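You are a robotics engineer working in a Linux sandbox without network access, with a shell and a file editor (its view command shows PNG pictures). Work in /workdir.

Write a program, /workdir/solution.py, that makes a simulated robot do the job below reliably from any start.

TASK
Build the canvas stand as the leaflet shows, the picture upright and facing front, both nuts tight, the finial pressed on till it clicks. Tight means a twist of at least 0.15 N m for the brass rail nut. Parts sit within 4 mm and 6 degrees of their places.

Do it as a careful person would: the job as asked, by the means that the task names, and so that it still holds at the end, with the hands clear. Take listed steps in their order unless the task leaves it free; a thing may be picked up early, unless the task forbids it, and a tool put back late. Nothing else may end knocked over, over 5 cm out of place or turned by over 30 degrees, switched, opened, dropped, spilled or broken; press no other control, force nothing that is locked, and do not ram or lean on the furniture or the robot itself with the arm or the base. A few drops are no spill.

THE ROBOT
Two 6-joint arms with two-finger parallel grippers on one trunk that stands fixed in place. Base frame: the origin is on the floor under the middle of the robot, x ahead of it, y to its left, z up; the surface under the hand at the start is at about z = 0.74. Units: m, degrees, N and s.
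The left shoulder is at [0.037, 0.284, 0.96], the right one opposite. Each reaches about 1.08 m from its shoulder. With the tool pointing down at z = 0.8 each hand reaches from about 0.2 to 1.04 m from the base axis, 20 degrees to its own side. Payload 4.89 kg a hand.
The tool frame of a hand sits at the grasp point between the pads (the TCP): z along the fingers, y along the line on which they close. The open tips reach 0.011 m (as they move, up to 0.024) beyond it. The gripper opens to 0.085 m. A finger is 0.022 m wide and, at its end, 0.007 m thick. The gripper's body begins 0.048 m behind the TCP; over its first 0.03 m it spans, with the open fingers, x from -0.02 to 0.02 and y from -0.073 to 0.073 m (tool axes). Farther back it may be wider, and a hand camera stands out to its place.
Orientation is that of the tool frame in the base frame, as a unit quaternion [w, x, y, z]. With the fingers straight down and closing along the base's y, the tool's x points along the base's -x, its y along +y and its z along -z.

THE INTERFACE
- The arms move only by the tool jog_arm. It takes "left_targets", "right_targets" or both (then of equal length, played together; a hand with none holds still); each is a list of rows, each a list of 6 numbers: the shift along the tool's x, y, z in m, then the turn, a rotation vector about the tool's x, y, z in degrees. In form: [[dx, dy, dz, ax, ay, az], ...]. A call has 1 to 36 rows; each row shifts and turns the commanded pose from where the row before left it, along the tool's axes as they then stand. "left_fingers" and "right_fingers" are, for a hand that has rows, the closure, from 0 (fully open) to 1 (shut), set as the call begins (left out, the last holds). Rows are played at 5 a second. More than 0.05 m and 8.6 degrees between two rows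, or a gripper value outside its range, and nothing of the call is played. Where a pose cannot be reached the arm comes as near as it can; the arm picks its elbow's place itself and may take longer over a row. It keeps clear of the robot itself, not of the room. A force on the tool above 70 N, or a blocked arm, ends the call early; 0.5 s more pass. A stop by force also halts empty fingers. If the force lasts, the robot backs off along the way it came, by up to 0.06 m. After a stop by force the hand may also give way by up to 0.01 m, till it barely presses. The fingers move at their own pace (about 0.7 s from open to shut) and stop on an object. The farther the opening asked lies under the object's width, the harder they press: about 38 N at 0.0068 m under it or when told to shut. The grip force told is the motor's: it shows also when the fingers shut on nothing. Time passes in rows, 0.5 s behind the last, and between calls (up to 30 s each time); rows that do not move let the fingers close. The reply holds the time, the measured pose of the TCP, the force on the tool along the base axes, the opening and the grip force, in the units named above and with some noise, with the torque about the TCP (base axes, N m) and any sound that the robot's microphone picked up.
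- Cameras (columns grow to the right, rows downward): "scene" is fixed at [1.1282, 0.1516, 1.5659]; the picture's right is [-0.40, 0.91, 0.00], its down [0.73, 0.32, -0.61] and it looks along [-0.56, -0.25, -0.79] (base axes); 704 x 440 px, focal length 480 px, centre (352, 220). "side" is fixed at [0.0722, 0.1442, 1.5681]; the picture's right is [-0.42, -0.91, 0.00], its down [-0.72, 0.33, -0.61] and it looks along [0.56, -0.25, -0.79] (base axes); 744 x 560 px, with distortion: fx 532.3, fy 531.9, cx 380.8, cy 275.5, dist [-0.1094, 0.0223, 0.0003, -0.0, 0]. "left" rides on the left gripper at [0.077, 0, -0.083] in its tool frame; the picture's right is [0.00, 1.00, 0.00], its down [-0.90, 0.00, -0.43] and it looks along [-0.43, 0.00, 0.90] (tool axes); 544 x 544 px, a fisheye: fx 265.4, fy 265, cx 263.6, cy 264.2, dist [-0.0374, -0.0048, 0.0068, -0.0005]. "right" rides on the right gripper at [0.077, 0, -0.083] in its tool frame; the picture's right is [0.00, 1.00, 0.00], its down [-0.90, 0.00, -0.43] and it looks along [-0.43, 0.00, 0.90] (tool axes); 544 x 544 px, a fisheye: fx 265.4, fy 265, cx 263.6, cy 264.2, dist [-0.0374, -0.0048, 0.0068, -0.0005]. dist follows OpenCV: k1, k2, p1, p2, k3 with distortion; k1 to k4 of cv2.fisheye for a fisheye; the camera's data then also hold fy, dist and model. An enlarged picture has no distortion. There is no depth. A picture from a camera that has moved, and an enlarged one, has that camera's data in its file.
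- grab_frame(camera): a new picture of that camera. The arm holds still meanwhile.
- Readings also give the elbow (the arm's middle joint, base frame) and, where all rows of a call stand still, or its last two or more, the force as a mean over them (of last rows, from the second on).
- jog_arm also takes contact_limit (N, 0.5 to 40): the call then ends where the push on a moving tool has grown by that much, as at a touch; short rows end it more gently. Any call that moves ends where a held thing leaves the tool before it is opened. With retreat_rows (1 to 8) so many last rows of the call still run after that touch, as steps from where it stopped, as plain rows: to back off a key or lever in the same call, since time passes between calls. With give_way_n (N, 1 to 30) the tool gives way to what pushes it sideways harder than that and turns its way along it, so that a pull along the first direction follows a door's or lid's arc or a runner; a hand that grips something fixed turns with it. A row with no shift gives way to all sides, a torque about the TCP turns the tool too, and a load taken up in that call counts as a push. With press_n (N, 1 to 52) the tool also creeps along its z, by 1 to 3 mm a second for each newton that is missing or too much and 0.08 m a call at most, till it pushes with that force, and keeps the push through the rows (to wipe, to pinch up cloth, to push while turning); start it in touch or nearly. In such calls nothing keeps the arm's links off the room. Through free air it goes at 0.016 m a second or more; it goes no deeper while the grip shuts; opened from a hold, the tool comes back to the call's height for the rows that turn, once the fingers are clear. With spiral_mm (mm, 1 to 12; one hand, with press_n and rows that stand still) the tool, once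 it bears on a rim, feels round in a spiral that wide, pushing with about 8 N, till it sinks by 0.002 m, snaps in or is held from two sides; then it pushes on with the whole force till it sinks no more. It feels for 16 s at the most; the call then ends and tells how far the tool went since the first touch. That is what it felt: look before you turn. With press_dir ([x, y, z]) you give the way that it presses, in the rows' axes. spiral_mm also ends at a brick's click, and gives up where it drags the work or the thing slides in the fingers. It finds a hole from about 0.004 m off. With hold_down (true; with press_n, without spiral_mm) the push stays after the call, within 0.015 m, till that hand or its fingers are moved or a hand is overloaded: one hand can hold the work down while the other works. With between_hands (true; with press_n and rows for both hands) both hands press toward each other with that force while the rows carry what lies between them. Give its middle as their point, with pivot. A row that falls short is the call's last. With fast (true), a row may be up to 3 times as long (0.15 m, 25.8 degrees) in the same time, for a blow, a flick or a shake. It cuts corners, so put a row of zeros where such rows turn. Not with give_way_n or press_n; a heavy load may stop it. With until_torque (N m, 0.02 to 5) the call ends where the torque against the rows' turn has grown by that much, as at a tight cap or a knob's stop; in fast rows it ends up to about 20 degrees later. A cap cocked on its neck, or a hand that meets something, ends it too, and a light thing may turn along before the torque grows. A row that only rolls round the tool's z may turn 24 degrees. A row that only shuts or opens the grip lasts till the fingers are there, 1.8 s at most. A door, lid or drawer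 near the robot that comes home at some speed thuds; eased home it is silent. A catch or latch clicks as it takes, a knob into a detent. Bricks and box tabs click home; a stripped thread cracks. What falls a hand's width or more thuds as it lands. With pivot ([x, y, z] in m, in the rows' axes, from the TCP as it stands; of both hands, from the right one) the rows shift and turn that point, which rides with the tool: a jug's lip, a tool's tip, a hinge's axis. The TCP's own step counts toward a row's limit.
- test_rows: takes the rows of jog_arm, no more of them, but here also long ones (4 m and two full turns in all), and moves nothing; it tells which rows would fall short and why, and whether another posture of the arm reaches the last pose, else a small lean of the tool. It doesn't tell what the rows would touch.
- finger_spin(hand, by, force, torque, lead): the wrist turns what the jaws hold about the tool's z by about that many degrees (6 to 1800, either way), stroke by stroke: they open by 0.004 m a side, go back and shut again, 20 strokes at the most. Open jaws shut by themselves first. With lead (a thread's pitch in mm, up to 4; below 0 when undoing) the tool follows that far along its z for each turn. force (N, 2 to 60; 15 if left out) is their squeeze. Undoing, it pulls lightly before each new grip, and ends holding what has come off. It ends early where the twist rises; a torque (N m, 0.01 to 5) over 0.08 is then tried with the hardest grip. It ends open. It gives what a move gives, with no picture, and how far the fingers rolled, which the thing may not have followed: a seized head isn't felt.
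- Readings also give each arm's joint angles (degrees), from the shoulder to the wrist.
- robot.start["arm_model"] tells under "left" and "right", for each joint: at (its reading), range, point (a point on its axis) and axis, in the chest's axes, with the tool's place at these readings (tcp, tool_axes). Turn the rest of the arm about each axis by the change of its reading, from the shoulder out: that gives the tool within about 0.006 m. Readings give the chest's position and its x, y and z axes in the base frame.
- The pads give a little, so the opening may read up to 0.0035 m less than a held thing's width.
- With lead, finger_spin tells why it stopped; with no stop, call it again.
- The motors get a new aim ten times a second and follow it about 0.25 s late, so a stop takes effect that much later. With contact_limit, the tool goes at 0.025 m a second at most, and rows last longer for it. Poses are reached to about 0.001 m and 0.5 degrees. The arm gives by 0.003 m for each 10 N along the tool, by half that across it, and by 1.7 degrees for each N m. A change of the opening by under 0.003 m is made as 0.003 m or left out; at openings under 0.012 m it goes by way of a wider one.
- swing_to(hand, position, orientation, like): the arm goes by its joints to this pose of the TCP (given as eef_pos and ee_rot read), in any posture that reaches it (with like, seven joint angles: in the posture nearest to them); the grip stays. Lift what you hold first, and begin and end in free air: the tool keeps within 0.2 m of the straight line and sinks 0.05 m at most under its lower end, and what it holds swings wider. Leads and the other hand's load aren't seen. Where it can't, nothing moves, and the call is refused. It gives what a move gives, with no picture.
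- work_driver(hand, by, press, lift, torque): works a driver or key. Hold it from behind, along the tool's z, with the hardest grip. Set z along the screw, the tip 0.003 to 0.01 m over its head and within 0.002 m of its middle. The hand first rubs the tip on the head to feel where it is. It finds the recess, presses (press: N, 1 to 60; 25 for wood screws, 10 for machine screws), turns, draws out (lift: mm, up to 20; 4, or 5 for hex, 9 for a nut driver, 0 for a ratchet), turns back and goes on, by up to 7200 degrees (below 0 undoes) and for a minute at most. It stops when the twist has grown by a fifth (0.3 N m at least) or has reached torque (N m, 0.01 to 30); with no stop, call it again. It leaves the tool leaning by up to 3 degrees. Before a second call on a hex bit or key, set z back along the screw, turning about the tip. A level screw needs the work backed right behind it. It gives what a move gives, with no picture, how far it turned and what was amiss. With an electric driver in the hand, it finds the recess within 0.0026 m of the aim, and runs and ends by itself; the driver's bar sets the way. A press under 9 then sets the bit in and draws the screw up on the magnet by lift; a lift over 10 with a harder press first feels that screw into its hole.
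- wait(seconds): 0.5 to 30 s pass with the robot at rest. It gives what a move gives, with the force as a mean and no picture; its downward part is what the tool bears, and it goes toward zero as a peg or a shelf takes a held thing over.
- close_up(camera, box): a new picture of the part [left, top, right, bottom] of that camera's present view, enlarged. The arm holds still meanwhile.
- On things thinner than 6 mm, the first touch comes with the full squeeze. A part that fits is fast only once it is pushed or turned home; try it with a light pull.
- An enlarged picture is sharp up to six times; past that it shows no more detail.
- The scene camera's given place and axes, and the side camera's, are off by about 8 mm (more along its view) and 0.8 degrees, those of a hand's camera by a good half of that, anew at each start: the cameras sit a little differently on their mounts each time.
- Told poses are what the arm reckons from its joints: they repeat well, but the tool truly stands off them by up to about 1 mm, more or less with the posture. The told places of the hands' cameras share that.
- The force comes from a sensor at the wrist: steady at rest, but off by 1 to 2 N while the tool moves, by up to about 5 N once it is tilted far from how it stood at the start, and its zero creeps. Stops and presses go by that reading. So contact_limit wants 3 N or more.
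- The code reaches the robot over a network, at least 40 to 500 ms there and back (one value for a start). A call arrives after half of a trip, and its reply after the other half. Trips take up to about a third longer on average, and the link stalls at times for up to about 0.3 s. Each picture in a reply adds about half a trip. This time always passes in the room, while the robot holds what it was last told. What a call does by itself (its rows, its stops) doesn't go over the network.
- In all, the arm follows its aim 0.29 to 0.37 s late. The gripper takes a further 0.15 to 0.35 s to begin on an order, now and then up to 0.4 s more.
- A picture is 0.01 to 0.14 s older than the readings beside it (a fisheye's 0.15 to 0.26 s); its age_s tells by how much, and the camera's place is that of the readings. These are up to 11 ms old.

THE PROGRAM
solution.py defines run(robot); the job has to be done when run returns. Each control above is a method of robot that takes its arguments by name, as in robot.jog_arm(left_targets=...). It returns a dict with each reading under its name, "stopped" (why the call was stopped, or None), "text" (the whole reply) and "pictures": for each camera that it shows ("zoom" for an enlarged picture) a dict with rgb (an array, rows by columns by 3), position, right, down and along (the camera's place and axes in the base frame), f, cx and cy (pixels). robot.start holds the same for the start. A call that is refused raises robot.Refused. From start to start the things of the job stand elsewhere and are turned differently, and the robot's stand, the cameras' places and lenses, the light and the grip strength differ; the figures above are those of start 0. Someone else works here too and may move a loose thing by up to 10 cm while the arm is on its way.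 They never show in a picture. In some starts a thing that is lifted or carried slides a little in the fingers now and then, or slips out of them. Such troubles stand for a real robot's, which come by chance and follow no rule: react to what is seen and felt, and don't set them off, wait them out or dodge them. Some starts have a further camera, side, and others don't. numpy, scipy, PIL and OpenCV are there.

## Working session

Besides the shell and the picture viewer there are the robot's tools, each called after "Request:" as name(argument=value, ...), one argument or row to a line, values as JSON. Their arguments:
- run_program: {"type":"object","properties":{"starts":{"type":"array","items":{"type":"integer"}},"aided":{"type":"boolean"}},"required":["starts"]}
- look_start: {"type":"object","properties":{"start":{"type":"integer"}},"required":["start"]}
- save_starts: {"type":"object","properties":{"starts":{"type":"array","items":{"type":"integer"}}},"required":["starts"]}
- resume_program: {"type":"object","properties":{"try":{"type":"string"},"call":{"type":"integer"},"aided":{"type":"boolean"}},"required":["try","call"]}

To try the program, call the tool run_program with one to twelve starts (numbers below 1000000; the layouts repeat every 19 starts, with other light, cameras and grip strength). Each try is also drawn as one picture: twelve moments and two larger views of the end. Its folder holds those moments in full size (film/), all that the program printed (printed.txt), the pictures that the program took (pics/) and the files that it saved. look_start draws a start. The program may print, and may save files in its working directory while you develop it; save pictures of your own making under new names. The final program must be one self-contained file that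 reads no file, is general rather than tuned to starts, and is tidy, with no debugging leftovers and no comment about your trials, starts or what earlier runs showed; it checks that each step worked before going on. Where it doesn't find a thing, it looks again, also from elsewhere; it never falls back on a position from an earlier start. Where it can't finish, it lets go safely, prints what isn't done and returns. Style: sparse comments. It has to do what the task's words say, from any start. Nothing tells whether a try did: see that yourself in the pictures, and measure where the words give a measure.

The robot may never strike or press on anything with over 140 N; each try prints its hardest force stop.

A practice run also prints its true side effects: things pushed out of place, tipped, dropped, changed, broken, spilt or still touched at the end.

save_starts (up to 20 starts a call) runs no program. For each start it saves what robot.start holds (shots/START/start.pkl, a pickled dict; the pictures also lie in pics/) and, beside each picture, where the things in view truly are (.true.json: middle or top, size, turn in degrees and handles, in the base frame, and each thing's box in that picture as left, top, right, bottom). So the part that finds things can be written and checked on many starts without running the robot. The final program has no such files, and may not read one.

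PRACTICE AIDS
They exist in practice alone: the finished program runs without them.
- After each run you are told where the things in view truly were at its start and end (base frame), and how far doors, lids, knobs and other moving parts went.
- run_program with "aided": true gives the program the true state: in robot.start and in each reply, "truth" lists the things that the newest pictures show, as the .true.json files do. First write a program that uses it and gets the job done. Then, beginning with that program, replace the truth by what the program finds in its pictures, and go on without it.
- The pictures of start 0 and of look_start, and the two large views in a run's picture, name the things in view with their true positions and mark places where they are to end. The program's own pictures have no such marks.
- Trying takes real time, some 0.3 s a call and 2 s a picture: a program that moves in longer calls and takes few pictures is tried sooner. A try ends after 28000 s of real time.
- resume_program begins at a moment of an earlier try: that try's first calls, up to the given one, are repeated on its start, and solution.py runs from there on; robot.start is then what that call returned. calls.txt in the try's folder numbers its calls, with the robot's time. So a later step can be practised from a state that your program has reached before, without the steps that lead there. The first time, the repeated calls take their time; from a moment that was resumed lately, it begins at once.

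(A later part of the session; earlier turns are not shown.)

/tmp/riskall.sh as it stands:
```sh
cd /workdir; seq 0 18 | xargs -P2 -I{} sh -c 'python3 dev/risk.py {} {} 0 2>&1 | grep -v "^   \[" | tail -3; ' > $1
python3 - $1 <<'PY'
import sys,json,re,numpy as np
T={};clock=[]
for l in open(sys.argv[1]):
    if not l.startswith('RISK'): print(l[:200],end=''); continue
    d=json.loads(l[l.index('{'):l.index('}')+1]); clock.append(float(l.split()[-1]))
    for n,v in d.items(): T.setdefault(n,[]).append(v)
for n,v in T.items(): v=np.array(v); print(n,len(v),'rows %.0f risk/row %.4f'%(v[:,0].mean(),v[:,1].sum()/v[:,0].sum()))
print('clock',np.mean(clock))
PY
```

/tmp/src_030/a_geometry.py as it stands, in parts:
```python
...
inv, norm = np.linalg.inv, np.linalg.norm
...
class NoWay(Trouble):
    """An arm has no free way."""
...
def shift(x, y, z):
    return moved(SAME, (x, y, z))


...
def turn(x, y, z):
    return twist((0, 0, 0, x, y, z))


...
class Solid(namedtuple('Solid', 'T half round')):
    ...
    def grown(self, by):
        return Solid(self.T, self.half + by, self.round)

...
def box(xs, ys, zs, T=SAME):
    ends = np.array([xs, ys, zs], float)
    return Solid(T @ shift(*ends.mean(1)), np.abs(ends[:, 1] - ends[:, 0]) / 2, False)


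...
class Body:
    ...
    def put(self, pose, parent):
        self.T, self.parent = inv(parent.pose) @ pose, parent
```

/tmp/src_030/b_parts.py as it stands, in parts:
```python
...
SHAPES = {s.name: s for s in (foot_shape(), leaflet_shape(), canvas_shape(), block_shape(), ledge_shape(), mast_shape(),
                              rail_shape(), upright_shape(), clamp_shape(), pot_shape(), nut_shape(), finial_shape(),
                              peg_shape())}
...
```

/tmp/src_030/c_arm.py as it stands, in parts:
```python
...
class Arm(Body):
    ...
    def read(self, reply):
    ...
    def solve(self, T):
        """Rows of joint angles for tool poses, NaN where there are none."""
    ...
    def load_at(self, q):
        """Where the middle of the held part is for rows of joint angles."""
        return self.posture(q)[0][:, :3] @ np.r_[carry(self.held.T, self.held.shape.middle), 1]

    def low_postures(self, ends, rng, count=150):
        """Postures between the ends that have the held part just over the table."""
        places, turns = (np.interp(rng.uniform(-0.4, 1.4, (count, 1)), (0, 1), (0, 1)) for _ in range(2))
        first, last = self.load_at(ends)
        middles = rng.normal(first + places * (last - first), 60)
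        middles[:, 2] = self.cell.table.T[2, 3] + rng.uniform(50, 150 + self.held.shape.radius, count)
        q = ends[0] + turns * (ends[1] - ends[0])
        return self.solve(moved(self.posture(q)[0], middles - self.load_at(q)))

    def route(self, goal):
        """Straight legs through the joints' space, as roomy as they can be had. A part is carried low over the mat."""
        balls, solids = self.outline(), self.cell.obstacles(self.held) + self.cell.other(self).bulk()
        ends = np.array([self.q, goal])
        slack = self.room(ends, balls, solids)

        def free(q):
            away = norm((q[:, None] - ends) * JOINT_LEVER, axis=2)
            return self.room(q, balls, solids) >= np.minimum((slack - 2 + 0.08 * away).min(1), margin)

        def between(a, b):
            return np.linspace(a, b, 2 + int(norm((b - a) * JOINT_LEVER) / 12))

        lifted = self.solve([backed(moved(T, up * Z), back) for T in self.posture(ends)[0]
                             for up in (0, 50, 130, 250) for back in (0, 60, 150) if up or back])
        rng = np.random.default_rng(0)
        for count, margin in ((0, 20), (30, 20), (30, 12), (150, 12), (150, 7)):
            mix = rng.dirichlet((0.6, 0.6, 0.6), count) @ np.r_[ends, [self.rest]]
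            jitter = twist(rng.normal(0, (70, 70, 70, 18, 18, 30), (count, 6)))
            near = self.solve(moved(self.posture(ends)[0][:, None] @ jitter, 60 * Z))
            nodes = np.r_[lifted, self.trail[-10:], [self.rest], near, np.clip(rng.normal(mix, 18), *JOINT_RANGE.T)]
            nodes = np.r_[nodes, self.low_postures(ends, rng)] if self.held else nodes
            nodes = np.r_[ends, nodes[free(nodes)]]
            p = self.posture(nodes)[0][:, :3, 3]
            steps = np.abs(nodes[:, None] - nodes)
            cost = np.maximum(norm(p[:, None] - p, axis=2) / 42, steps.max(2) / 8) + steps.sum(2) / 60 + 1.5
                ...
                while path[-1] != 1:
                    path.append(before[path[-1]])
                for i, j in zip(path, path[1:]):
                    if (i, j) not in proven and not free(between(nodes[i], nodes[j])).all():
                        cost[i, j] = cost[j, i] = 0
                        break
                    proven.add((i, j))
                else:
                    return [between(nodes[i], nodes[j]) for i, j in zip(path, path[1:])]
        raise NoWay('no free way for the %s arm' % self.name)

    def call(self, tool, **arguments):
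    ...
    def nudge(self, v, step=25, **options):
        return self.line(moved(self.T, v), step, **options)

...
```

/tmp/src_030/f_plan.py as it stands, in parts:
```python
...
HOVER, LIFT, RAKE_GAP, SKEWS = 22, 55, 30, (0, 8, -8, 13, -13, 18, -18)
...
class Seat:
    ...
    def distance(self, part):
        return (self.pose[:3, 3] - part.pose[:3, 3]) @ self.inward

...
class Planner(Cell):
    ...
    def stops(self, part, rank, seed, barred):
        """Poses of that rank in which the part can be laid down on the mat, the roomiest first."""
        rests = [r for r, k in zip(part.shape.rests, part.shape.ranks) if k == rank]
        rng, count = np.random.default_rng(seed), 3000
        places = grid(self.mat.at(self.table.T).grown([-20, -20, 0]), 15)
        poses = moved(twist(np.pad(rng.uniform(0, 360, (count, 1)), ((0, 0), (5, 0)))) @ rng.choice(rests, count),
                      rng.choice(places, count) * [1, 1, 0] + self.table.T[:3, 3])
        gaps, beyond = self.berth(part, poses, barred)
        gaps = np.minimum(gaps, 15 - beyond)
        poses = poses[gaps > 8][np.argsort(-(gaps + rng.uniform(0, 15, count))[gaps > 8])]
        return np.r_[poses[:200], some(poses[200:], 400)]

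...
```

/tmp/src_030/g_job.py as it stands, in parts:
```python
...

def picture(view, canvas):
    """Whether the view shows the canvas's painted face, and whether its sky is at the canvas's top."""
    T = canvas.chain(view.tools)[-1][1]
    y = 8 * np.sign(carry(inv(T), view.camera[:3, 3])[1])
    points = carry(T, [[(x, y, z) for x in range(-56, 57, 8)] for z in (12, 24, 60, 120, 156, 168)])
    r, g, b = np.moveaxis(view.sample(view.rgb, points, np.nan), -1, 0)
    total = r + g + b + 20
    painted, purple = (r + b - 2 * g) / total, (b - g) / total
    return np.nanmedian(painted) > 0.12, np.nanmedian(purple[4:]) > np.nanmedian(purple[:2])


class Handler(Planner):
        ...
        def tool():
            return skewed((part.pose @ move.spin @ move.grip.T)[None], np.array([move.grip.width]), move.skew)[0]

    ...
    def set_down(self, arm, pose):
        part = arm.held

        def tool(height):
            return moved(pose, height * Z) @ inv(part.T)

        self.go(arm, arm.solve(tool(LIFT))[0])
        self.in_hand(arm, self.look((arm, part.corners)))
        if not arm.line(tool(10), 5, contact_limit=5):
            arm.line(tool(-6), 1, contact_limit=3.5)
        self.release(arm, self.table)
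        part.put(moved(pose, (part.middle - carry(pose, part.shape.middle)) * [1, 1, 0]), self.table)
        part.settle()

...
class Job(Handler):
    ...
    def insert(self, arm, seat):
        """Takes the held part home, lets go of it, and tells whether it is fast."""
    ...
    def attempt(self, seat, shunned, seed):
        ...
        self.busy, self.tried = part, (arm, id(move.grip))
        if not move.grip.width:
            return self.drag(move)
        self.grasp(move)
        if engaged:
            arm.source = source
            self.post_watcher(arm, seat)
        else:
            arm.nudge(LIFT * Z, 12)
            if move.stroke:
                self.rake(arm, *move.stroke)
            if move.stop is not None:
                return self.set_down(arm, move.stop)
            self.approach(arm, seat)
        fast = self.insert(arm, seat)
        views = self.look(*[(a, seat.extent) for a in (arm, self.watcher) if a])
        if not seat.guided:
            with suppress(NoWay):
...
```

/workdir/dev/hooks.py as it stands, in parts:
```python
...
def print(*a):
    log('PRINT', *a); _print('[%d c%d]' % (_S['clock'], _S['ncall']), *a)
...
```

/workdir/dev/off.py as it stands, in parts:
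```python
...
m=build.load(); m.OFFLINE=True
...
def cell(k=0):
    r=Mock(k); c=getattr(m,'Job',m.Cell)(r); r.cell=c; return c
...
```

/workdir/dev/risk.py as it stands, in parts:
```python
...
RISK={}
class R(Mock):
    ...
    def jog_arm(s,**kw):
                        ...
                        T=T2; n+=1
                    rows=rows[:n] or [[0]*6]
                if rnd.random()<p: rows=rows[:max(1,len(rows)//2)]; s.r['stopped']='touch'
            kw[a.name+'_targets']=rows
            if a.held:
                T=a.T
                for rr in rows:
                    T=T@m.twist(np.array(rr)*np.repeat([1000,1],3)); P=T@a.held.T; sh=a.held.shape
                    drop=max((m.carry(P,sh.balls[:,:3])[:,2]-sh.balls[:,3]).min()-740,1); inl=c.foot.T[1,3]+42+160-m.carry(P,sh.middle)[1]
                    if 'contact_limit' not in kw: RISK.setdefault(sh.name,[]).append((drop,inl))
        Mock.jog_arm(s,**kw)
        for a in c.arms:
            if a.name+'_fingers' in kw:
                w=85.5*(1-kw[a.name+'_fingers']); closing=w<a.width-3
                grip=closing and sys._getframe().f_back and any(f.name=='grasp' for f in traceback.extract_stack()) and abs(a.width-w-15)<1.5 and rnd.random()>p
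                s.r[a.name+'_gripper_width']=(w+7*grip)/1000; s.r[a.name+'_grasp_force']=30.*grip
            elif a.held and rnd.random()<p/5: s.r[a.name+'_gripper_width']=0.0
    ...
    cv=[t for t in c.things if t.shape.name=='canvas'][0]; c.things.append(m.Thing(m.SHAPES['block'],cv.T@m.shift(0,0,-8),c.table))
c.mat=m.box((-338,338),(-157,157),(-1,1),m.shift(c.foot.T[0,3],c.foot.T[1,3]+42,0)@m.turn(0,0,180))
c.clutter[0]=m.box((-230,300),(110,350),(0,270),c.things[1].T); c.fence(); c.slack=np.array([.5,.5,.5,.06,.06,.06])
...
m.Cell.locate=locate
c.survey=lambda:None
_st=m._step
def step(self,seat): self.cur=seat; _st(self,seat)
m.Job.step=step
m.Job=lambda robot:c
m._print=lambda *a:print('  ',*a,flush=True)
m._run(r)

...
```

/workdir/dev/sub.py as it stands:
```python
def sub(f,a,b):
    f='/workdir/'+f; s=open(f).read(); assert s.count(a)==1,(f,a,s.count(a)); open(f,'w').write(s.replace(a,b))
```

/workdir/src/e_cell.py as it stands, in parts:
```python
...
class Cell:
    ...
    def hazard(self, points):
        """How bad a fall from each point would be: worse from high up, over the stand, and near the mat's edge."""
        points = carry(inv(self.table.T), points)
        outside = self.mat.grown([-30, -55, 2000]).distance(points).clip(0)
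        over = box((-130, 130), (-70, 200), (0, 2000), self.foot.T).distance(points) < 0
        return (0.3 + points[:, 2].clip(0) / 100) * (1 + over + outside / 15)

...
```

```bash
cat /tmp/bash_jobs.1000/51a1311138ec/stdout; cat /tmp/bash_jobs.1000/51a1311138ec/stderr; cut -c1-120 /tmp/risk0.txt
```

```text
    def start(s): return pickle.load(open(f'/workdir/shots/{s}/start.pkl','rb'))
                                     ~~~~^^^^^^^^^^^^^^^^^^^^^^^^^^^^^^^^^^^^^^
FileNotFoundError: [Errno 2] No such file or directory: '/workdir/shots/15/start.pkl'
upright 18 rows 70 risk/row 0.0003
peg 18 rows 137 risk/row 0.0388
ledge 18 rows 31 risk/row 0.0005
rail 18 rows 39 risk/row 0.0110
nut 18 rows 77 risk/row 0.0091
mast 18 rows 71 risk/row 0.0261
canvas 18 rows 34 risk/row 0.0001
clamp 18 rows 32 risk/row 0.0033
pot 18 rows 24 risk/row 0.0120
finial 18 rows 34 risk/row 0.0105
clock 754.6111111111113

real	10m19.398s
user	19m55.335s
sys	0m10.996s
RISK 0 {"upright": [101, 0.22], "peg": [141, 7.13], "ledge": [76, 0.07], "rail": [25, 0.0], "nut": [87, 0.98], "mast": [
RISK 1 {"upright": [107, 0.0], "peg": [124, 3.26], "ledge": [32, 0.0], "rail": [47, 1.83], "nut": [115, 0.16], "mast": [
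RISK 2 {"upright": [46, 0.0], "peg": [133, 2.67], "ledge": [28, 0.09], "rail": [23, 0.11], "nut": [63, 0.66], "mast": [3
RISK 3 {"upright": [49, 0.0], "peg": [127, 2.48], "ledge": [23, 0.0], "rail": [31, 0.0], "nut": [67, 1.3], "mast": [80, 
RISK 5 {"upright": [49, 0.0], "peg": [147, 4.9], "ledge": [30, 0.0], "rail": [23, 0.0], "nut": [55, 1.17], "mast": [80, 
RISK 4 {"upright": [48, 0.0], "peg": [121, 3.78], "ledge": [27, 0.0], "rail": [23, 0.04], "nut": [85, 0.75], "mast": [91
RISK 6 {"upright": [51, 0.09], "peg": [137, 3.47], "ledge": [34, 0.01], "rail": [33, 0.04], "nut": [72, 0.93], "mast": [
RISK 7 {"upright": [52, 0.02], "peg": [160, 2.24], "ledge": [25, 0.0], "rail": [54, 0.22], "nut": [104, 0.38], "mast": [
RISK 8 {"upright": [53, 0.0], "peg": [161, 4.26], "ledge": [28, 0.0], "rail": [58, 0.03], "nut": [74, 0.22], "mast": [84
RISK 9 {"upright": [49, 0.0], "peg": [133, 3.93], "ledge": [25, 0.0], "rail": [55, 0.0], "nut": [85, 0.08], "mast": [87,
RISK 10 {"upright": [97, 0.0], "peg": [148, 5.76], "ledge": [31, 0.0], "mast": [109, 0.01], "rail": [63, 0.26], "nut": [
RISK 11 {"upright": [96, 0.0], "peg": [141, 2.47], "ledge": [26, 0.0], "rail": [46, 1.77], "nut": [85, 0.26], "mast": [5
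RISK 12 {"upright": [54, 0.02], "peg": [132, 1.92], "ledge": [31, 0.01], "rail": [27, 0.0], "nut": [59, 0.47], "mast": [
RISK 13 {"upright": [50, 0.0], "peg": [139, 3.56], "ledge": [34, 0.0], "rail": [65, 2.12], "nut": [84, 0.16], "mast": [5
    def start(s): return pickle.load(open(f'/workdir/shots/{s}/start.pkl','rb'))
                                     ~~~~^^^^^^^^^^^^^^^^^^^^^^^^^^^^^^^^^^^^^^
FileNotFoundError: [Errno 2] No such file or directory: '/workdir/shots/15/start.pkl'
RISK 14 {"upright": [127, 0.0], "peg": [107, 0.87], "ledge": [26, 0.05], "rail": [31, 0.02], "nut": [83, 1.43], "mast": 
RISK 16 {"upright": [65, 0.03], "peg": [136, 1.65], "ledge": [26, 0.0], "rail": [35, 0.0], "nut": [67, 0.21], "mast": [8
RISK 18 {"upright": [51, 0.01], "peg": [129, 3.14], "ledge": [25, 0.0], "rail": [36, 0.39], "nut": [87, 0.26], "mast": [
RISK 17 {"upright": [117, 0.0], "peg": [148, 38.0], "ledge": [25, 0.04], "rail": [27, 0.91], "nut": [50, 1.76], "mast": 
```

```bash
cd /workdir; python3 - <<'EOF'
s=open('dev/risk.py').read()
s=s.replace("c.mat=m.box((-338,338),(-157,157),(-1,1),m.shift(c.foot.T[0,3],c.foot.T[1,3]+42,0)@m.turn(0,0,180))","""MY=c.things[1].T[1,3]+253
c.mat=m.box((-338,338),(-157,157),(-1,1),m.shift(c.things[1].T[0,3],MY,0)@m.turn(0,0,180))""")
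s=s.replace("inl=c.foot.T[1,3]+42+160-","inl=MY+160-")
s=s.replace("c.survey=lambda:None","""c.survey=lambda:None
_ls=m.leaflet_steps
ONLY=os.environ.get('ONLY','peg').split(',')""")
s=s.replace("def step(self,seat): self.cur=seat; _st(self,seat)","""def step(self,seat):
    self.cur=seat
    if seat.shape.name in ONLY: return _st(self,seat)
    p=[t for t in c.things if t.shape is seat.shape and not t.seat][0]; p.put(seat.pose,c.foot); p.seat=seat; seat.part=p
m.Job.review=lambda s:[]""")
s+="""
if os.environ.get('V'): print(MY,c.foot.T[:3,3],np.array(RISK['peg']).round().astype(int).T.tolist())
"""
open('dev/risk.py','w').write(s)
EOF
sed -i 's/seq 0 18/(seq 0 14; seq 16 18)/' /tmp/riskall.sh
V=1 python3 dev/risk.py 17 17 0 | tail -2;  V=1 python3 dev/risk.py 0 0 0 | tail -2; time bash /tmp/riskall.sh /tmp/risk0.txt | tail
```

```text
RISK 17 {"peg": [157, 35.52]} 157.99999999999997
-38.0 [609. -83.   0.] [[11, 22, 33, 44, 55, 57, 62, 68, 71, 71, 63, 55, 49, 43, 39, 35, 32, 30, 29, 29, 29, 31, 33, 36, 40, 45, 50, 55, 55, 55, 11, 22, 33, 44, 55, 53, 53, 53, 85, 114, 141, 149, 149, 184, 220, 253, 284, 302, 302, 318, 333, 349, 364, 380, 395, 412, 428, 445, 461, 472, 472, 472, 446, 419, 393, 366, 342, 318, 294, 270, 247, 224, 202, 179, 156, 138, 138, 136, 132, 126, 119, 114, 114, 107, 101, 95, 90, 85, 82, 79, 76, 75, 75, 75, 75, 72, 11, 22, 33, 44, 55, 39, 33, 33, 30, 28, 26, 24, 23, 22, 21, 21, 22, 22, 23, 24, 26, 27, 30, 32, 34, 36, 39, 42, 44, 44, 55, 55, 55, 11, 22, 33, 44, 55, 53, 53, 52, 52, 63, 75, 87, 100, 112, 126, 140, 151, 151, 140, 130, 125, 125, 80, 75, 75, 75, 75, 72], [38, 38, 38, 38, 38, 45, 53, 62, 65, 65, 70, 74, 77, 80, 82, 84, 85, 85, 85, 84, 83, 82, 80, 78, 75, 73, 70, 68, 68, 68, 68, 68, 68, 68, 68, 63, 58, 58, 59, 59, 56, 55, 55, 34, 11, -12, -37, -52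, -52, -91, -129, -168, -207, -246, -283, -323, -362, -398, -432, -455, -455, -455, -427, -397, -364, -329, -296, -262, -229, -195, -162, -131, -101, -70, -43, -22, -22, 20, 64, 106, 148, 171, 171, 177, 182, 187, 192, 196, 201, 205, 209, 210, 210, 210, 210, 190, 19, 19, 19, 19, 19, 57, 71, 71, 72, 73, 74, 74, 74, 74, 73, 72, 71, 70, 69, 68, 66, 64, 62, 60, 58, 55, 53, 50, 48, 48, 68, 68, 68, 68, 68, 68, 68, 68, 69, 70, 70, 70, 84, 98, 112, 126, 141, 155, 170, 182, 182, 202, 217, 221, 221, 222, 221, 221, 221, 221, 202]]
RISK 0 {"peg": [96, 5.55]} 142.6
-137.0 [ 594. -184.    0.] [[11, 22, 33, 44, 55, 40, 33, 33, 33, 34, 34, 34, 34, 35, 36, 36, 37, 38, 39, 40, 41, 42, 44, 45, 46, 47, 48, 49, 51, 52, 53, 54, 55, 55, 55, 11, 22, 33, 44, 55, 52, 51, 52, 53, 56, 61, 67, 73, 75, 75, 75, 75, 72, 72, 11, 22, 33, 44, 55, 52, 49, 48, 49, 51, 55, 61, 62, 62, 57, 53, 51, 51, 51, 53, 55, 55, 55, 11, 22, 33, 44, 55, 44, 38, 35, 38, 45, 45, 53, 63, 75, 75, 75, 75, 72, 72], [44, 44, 44, 44, 44, 74, 86, 86, 84, 83, 81, 79, 78, 77, 75, 74, 73, 72, 72, 71, 71, 70, 70, 70, 69, 69, 69, 69, 69, 69, 68, 68, 68, 68, 68, 68, 68, 68, 68, 68, 84, 100, 116, 131, 146, 162, 177, 190, 193, 193, 193, 193, 212, 213, -1, -1, -1, -1, -1, 13, 27, 39, 50, 59, 68, 76, 77, 77, 70, 64, 61, 59, 61, 64, 68, 68, 68, 68, 68, 68, 68, 68, 69, 71, 73, 76, 79, 79, 124, 165, 199, 199, 199, 199, 218, 219]]
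peg 18 rows 135 risk/row 0.0399
clock 149.76666666666665
real	1m36.974s
user	2m46.020s
sys	0m3.062s
```

```bash
cd /workdir; python3 - <<'EOF'
import sys; sys.path.insert(0,'dev')
from sub import sub
sub('src/e_cell.py','''        outside = self.mat.grown([-30, -55, 2000]).distance(points).clip(0)''','''        outside = self.mat.grown([-45, -105, 2000]).distance(points).clip(0)''')
sub('src/e_cell.py','''(1 + over + outside / 15)''','''(1 + over + outside / 25)''')
sub('src/f_plan.py','''np.minimum(gaps, 15 - beyond)''','''np.minimum(gaps, 12 - beyond / 2.5)''')
sub('src/c_arm.py','''rng.uniform(50, 150 + self.held.shape.radius, count)''','''rng.uniform(30, 150 + self.held.shape.radius, count)''')
sub('src/g_job.py','''arm.solve(tool(LIFT))''','''arm.solve(tool(lift(part)))''')
sub('src/g_job.py','''            arm.nudge(LIFT * Z, 12)
''','''            arm.nudge(lift(part) * Z, 12)
''')
sub('src/g_job.py','''def picture(view, canvas):''','''def lift(part):
    """Small parts are kept lower, since they roll far when they fall."""
    return min(LIFT, 12 + part.shape.radius)


def picture(view, canvas):''')
EOF
python3 - <<'EOF'
import sys; sys.path.insert(0,'/workdir/dev')
from off import *
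print({n:round(s.radius) for n,s in m.SHAPES.items()})
EOF
bash /tmp/riskall.sh /tmp/risk1.txt | tail; paste <(sort -k2 -n /tmp/risk0.txt) <(sort -k2 -n /tmp/risk1.txt) | awk '{print $2,$4,$5,"|",$10,$11}'
```

```text
{'foot': 143, 'leaflet': 262, 'canvas': 111, 'block': 56, 'ledge': 108, 'mast': 149, 'rail': 101, 'upright': 105, 'clamp': 40, 'pot': 34, 'nut': 15, 'finial': 17, 'peg': 20}
peg 18 rows 124 risk/row 0.0088
clock 147.8
0 [96, 5.55]} | [100, 2.75]}
1 [128, 4.3]} | [128, 1.61]}
2 [147, 0.68]} | [141, 0.11]}
3 [122, 3.17]} | [128, 0.88]}
4 [121, 3.99]} | [91, 0.83]}
5 [128, 3.73]} | [127, 1.24]}
6 [133, 4.16]} | [143, 0.37]}
7 [153, 2.81]} | [162, 0.54]}
8 [144, 6.91]} | [133, 2.57]}
9 [139, 3.79]} | [139, 1.45]}
10 [149, 6.02]} | [85, 0.95]}
11 [135, 1.26]} | [131, 0.66]}
12 [141, 1.61]} | [140, 0.47]}
13 [145, 5.21]} | [93, 1.92]}
14 [110, 1.94]} | [103, 0.7]}
16 [135, 2.13]} | [135, 0.8]}
17 [157, 35.52]} | [106, 1.17]}
18 [139, 3.9]} | [156, 0.79]}
```

```bash
cd /workdir; python3 - <<'EOF'
s=open('dev/risk.py').read()
s=s.replace("c.survey=lambda:None","""c.survey=lambda:None
_route=m.Arm.route
def route(self,goal):
    legs=_route(self,goal)
    if self.held:
        P=self.load_at(np.concatenate(legs)); e=P[[0,-1]]
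        up=P[:,2].max()-e[:,2].max(); out=P[:,1].max()-(MY+160); L=m.norm(np.diff(P,axis=0),axis=1).sum()
        if up>130 or out>0 and P[:,1].max()>e[:,1].max()+10: print('DETOUR',k,self.held.shape.name,self.name,'up %.0f out %.0f len %.0f direct %.0f'%(up,out,L,m.norm(e[1]-e[0])),len(legs),(goal-self.q).round())
    return legs
m.Arm.route=route""",1)
open('dev/risk.py','w').write(s)
EOF
sed -i 's/tail -3;/tail -9;/' /tmp/riskall.sh
ONLY=upright,peg,ledge,rail,nut,mast,canvas,clamp,pot,finial timeout 575 bash /tmp/riskall.sh /tmp/risk2.txt | tail -50
```

```text
(no output)
```

```bash
sleep 30; cut -c1-200 /tmp/risk2.txt | grep -v RISK; grep -c RISK /tmp/risk2.txt
```

```text
DETOUR 0 ledge right up 160 out -113 len 743 direct 369 4 [  18.   51.  -94.  -55.   37. -149.]
DETOUR 0 nut right up 150 out -117 len 653 direct 277 2 [-25. -21. -16. -38. -10. -83.]
DETOUR 1 rail right up 131 out -99 len 725 direct 533 3 [ 22. -48.  87.  26.  -3.  28.]
DETOUR 14 nut left up 51 out 6 len 607 direct 252 4 [  6. -21.  -5. -22.  -9. 181.]
16
```

```bash
cd /workdir; python3 - <<'EOF'
import sys; sys.path.insert(0,'dev')
from sub import sub
sub('src/c_arm.py','''    def route(self, goal):
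        """Straight legs through the joints' space, as roomy as they can be had. A part is carried low over the mat."""
''','''    def routes(self, goal, effort):
        """Routes of straight legs through the joints' space, one for each count of trial postures and margin."""
''')
sub('src/c_arm.py','''        for count, margin in ((0, 20), (30, 20), (30, 12), (150, 12), (150, 7)):
''','''        for count, margin in effort:
''')
sub('src/c_arm.py','''                    return [between(nodes[i], nodes[j]) for i, j in zip(path, path[1:])]
        raise NoWay('no free way for the %s arm' % self.name)
''','''                    yield [between(nodes[i], nodes[j]) for i, j in zip(path, path[1:])]
                    break

    def route(self, goal):
        """The roomiest route to be had. A part is carried low over the mat if it can be."""
        for effort in (((0, 20), (30, 20), (30, 12), (150, 12)), ((150, 7), (300, 7))):
            detours = []
            for legs in self.routes(goal, effort):
                risks = self.cell.hazard(self.load_at(np.concatenate(legs))) if self.held else np.ones(1)
                if risks.max() < 2.5 * max(risks[0], risks[-1]):
                    return legs
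                detours.append((risks.sum(), legs))
            if detours:
                return min(detours, key=lambda d: d[0])[1]
        raise NoWay('no free way for the %s arm' % self.name)
''')
EOF
sed -i 's/effort):$/tries):/; s/in effort:/in tries:/; s/for effort in ((/for tries in ((/' src/c_arm.py; grep -n "effort\|tries" src/c_arm.py; sed -i 's/((150, 7), (300, 7))/((150, 7),)/' src/c_arm.py
(ONLY=ledge,nut python3 dev/risk.py 0 0 0 | tail -4) & (ONLY=nut,peg python3 dev/risk.py 14 14 0 | tail -4); wait; awk 'length>120' src/*.py
```

```text
108:    def effort(self, q):
126:    def routes(self, goal, tries):
142:        for count, margin in tries:
174:        for tries in (((0, 20), (30, 20), (30, 12), (150, 12)), ((150, 7), (300, 7))):
176:            for legs in self.routes(goal, tries):
DETOUR 0 nut right up 150 out -117 len 653 direct 277 2 [-25. -21. -16. -38. -10. -83.]
   [209 c91] The canvas stand is built.
RISK 0 {"ledge": [69, 0.03], "nut": [66, 0.27]} 212.40000000000003
   [226 c100] The canvas stand is built.
RISK 14 {"peg": [103, 0.7], "nut": [75, 0.99]} 233.19999999999996
        """The stretch before the leaflet that shows the mat's blue; no less than the mat's size, as light can grey it."""
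```

```bash
cd /workdir; python3 - <<'EOF'
import sys; sys.path.insert(0,'dev')
from sub import sub
sub('src/e_cell.py','''"""The stretch before the leaflet that shows the mat's blue; no less than the mat's size, as light can grey it."""''','''"""The blue stretch before the leaflet; no less than the mat's size, since warm light turns it grey."""''')
EOF
python3 dev/build.py dev/hooks.py | tail -2; rm -rf /tmp/src_031; cp -r src /tmp/src_031
```

```text
2360 lines
```

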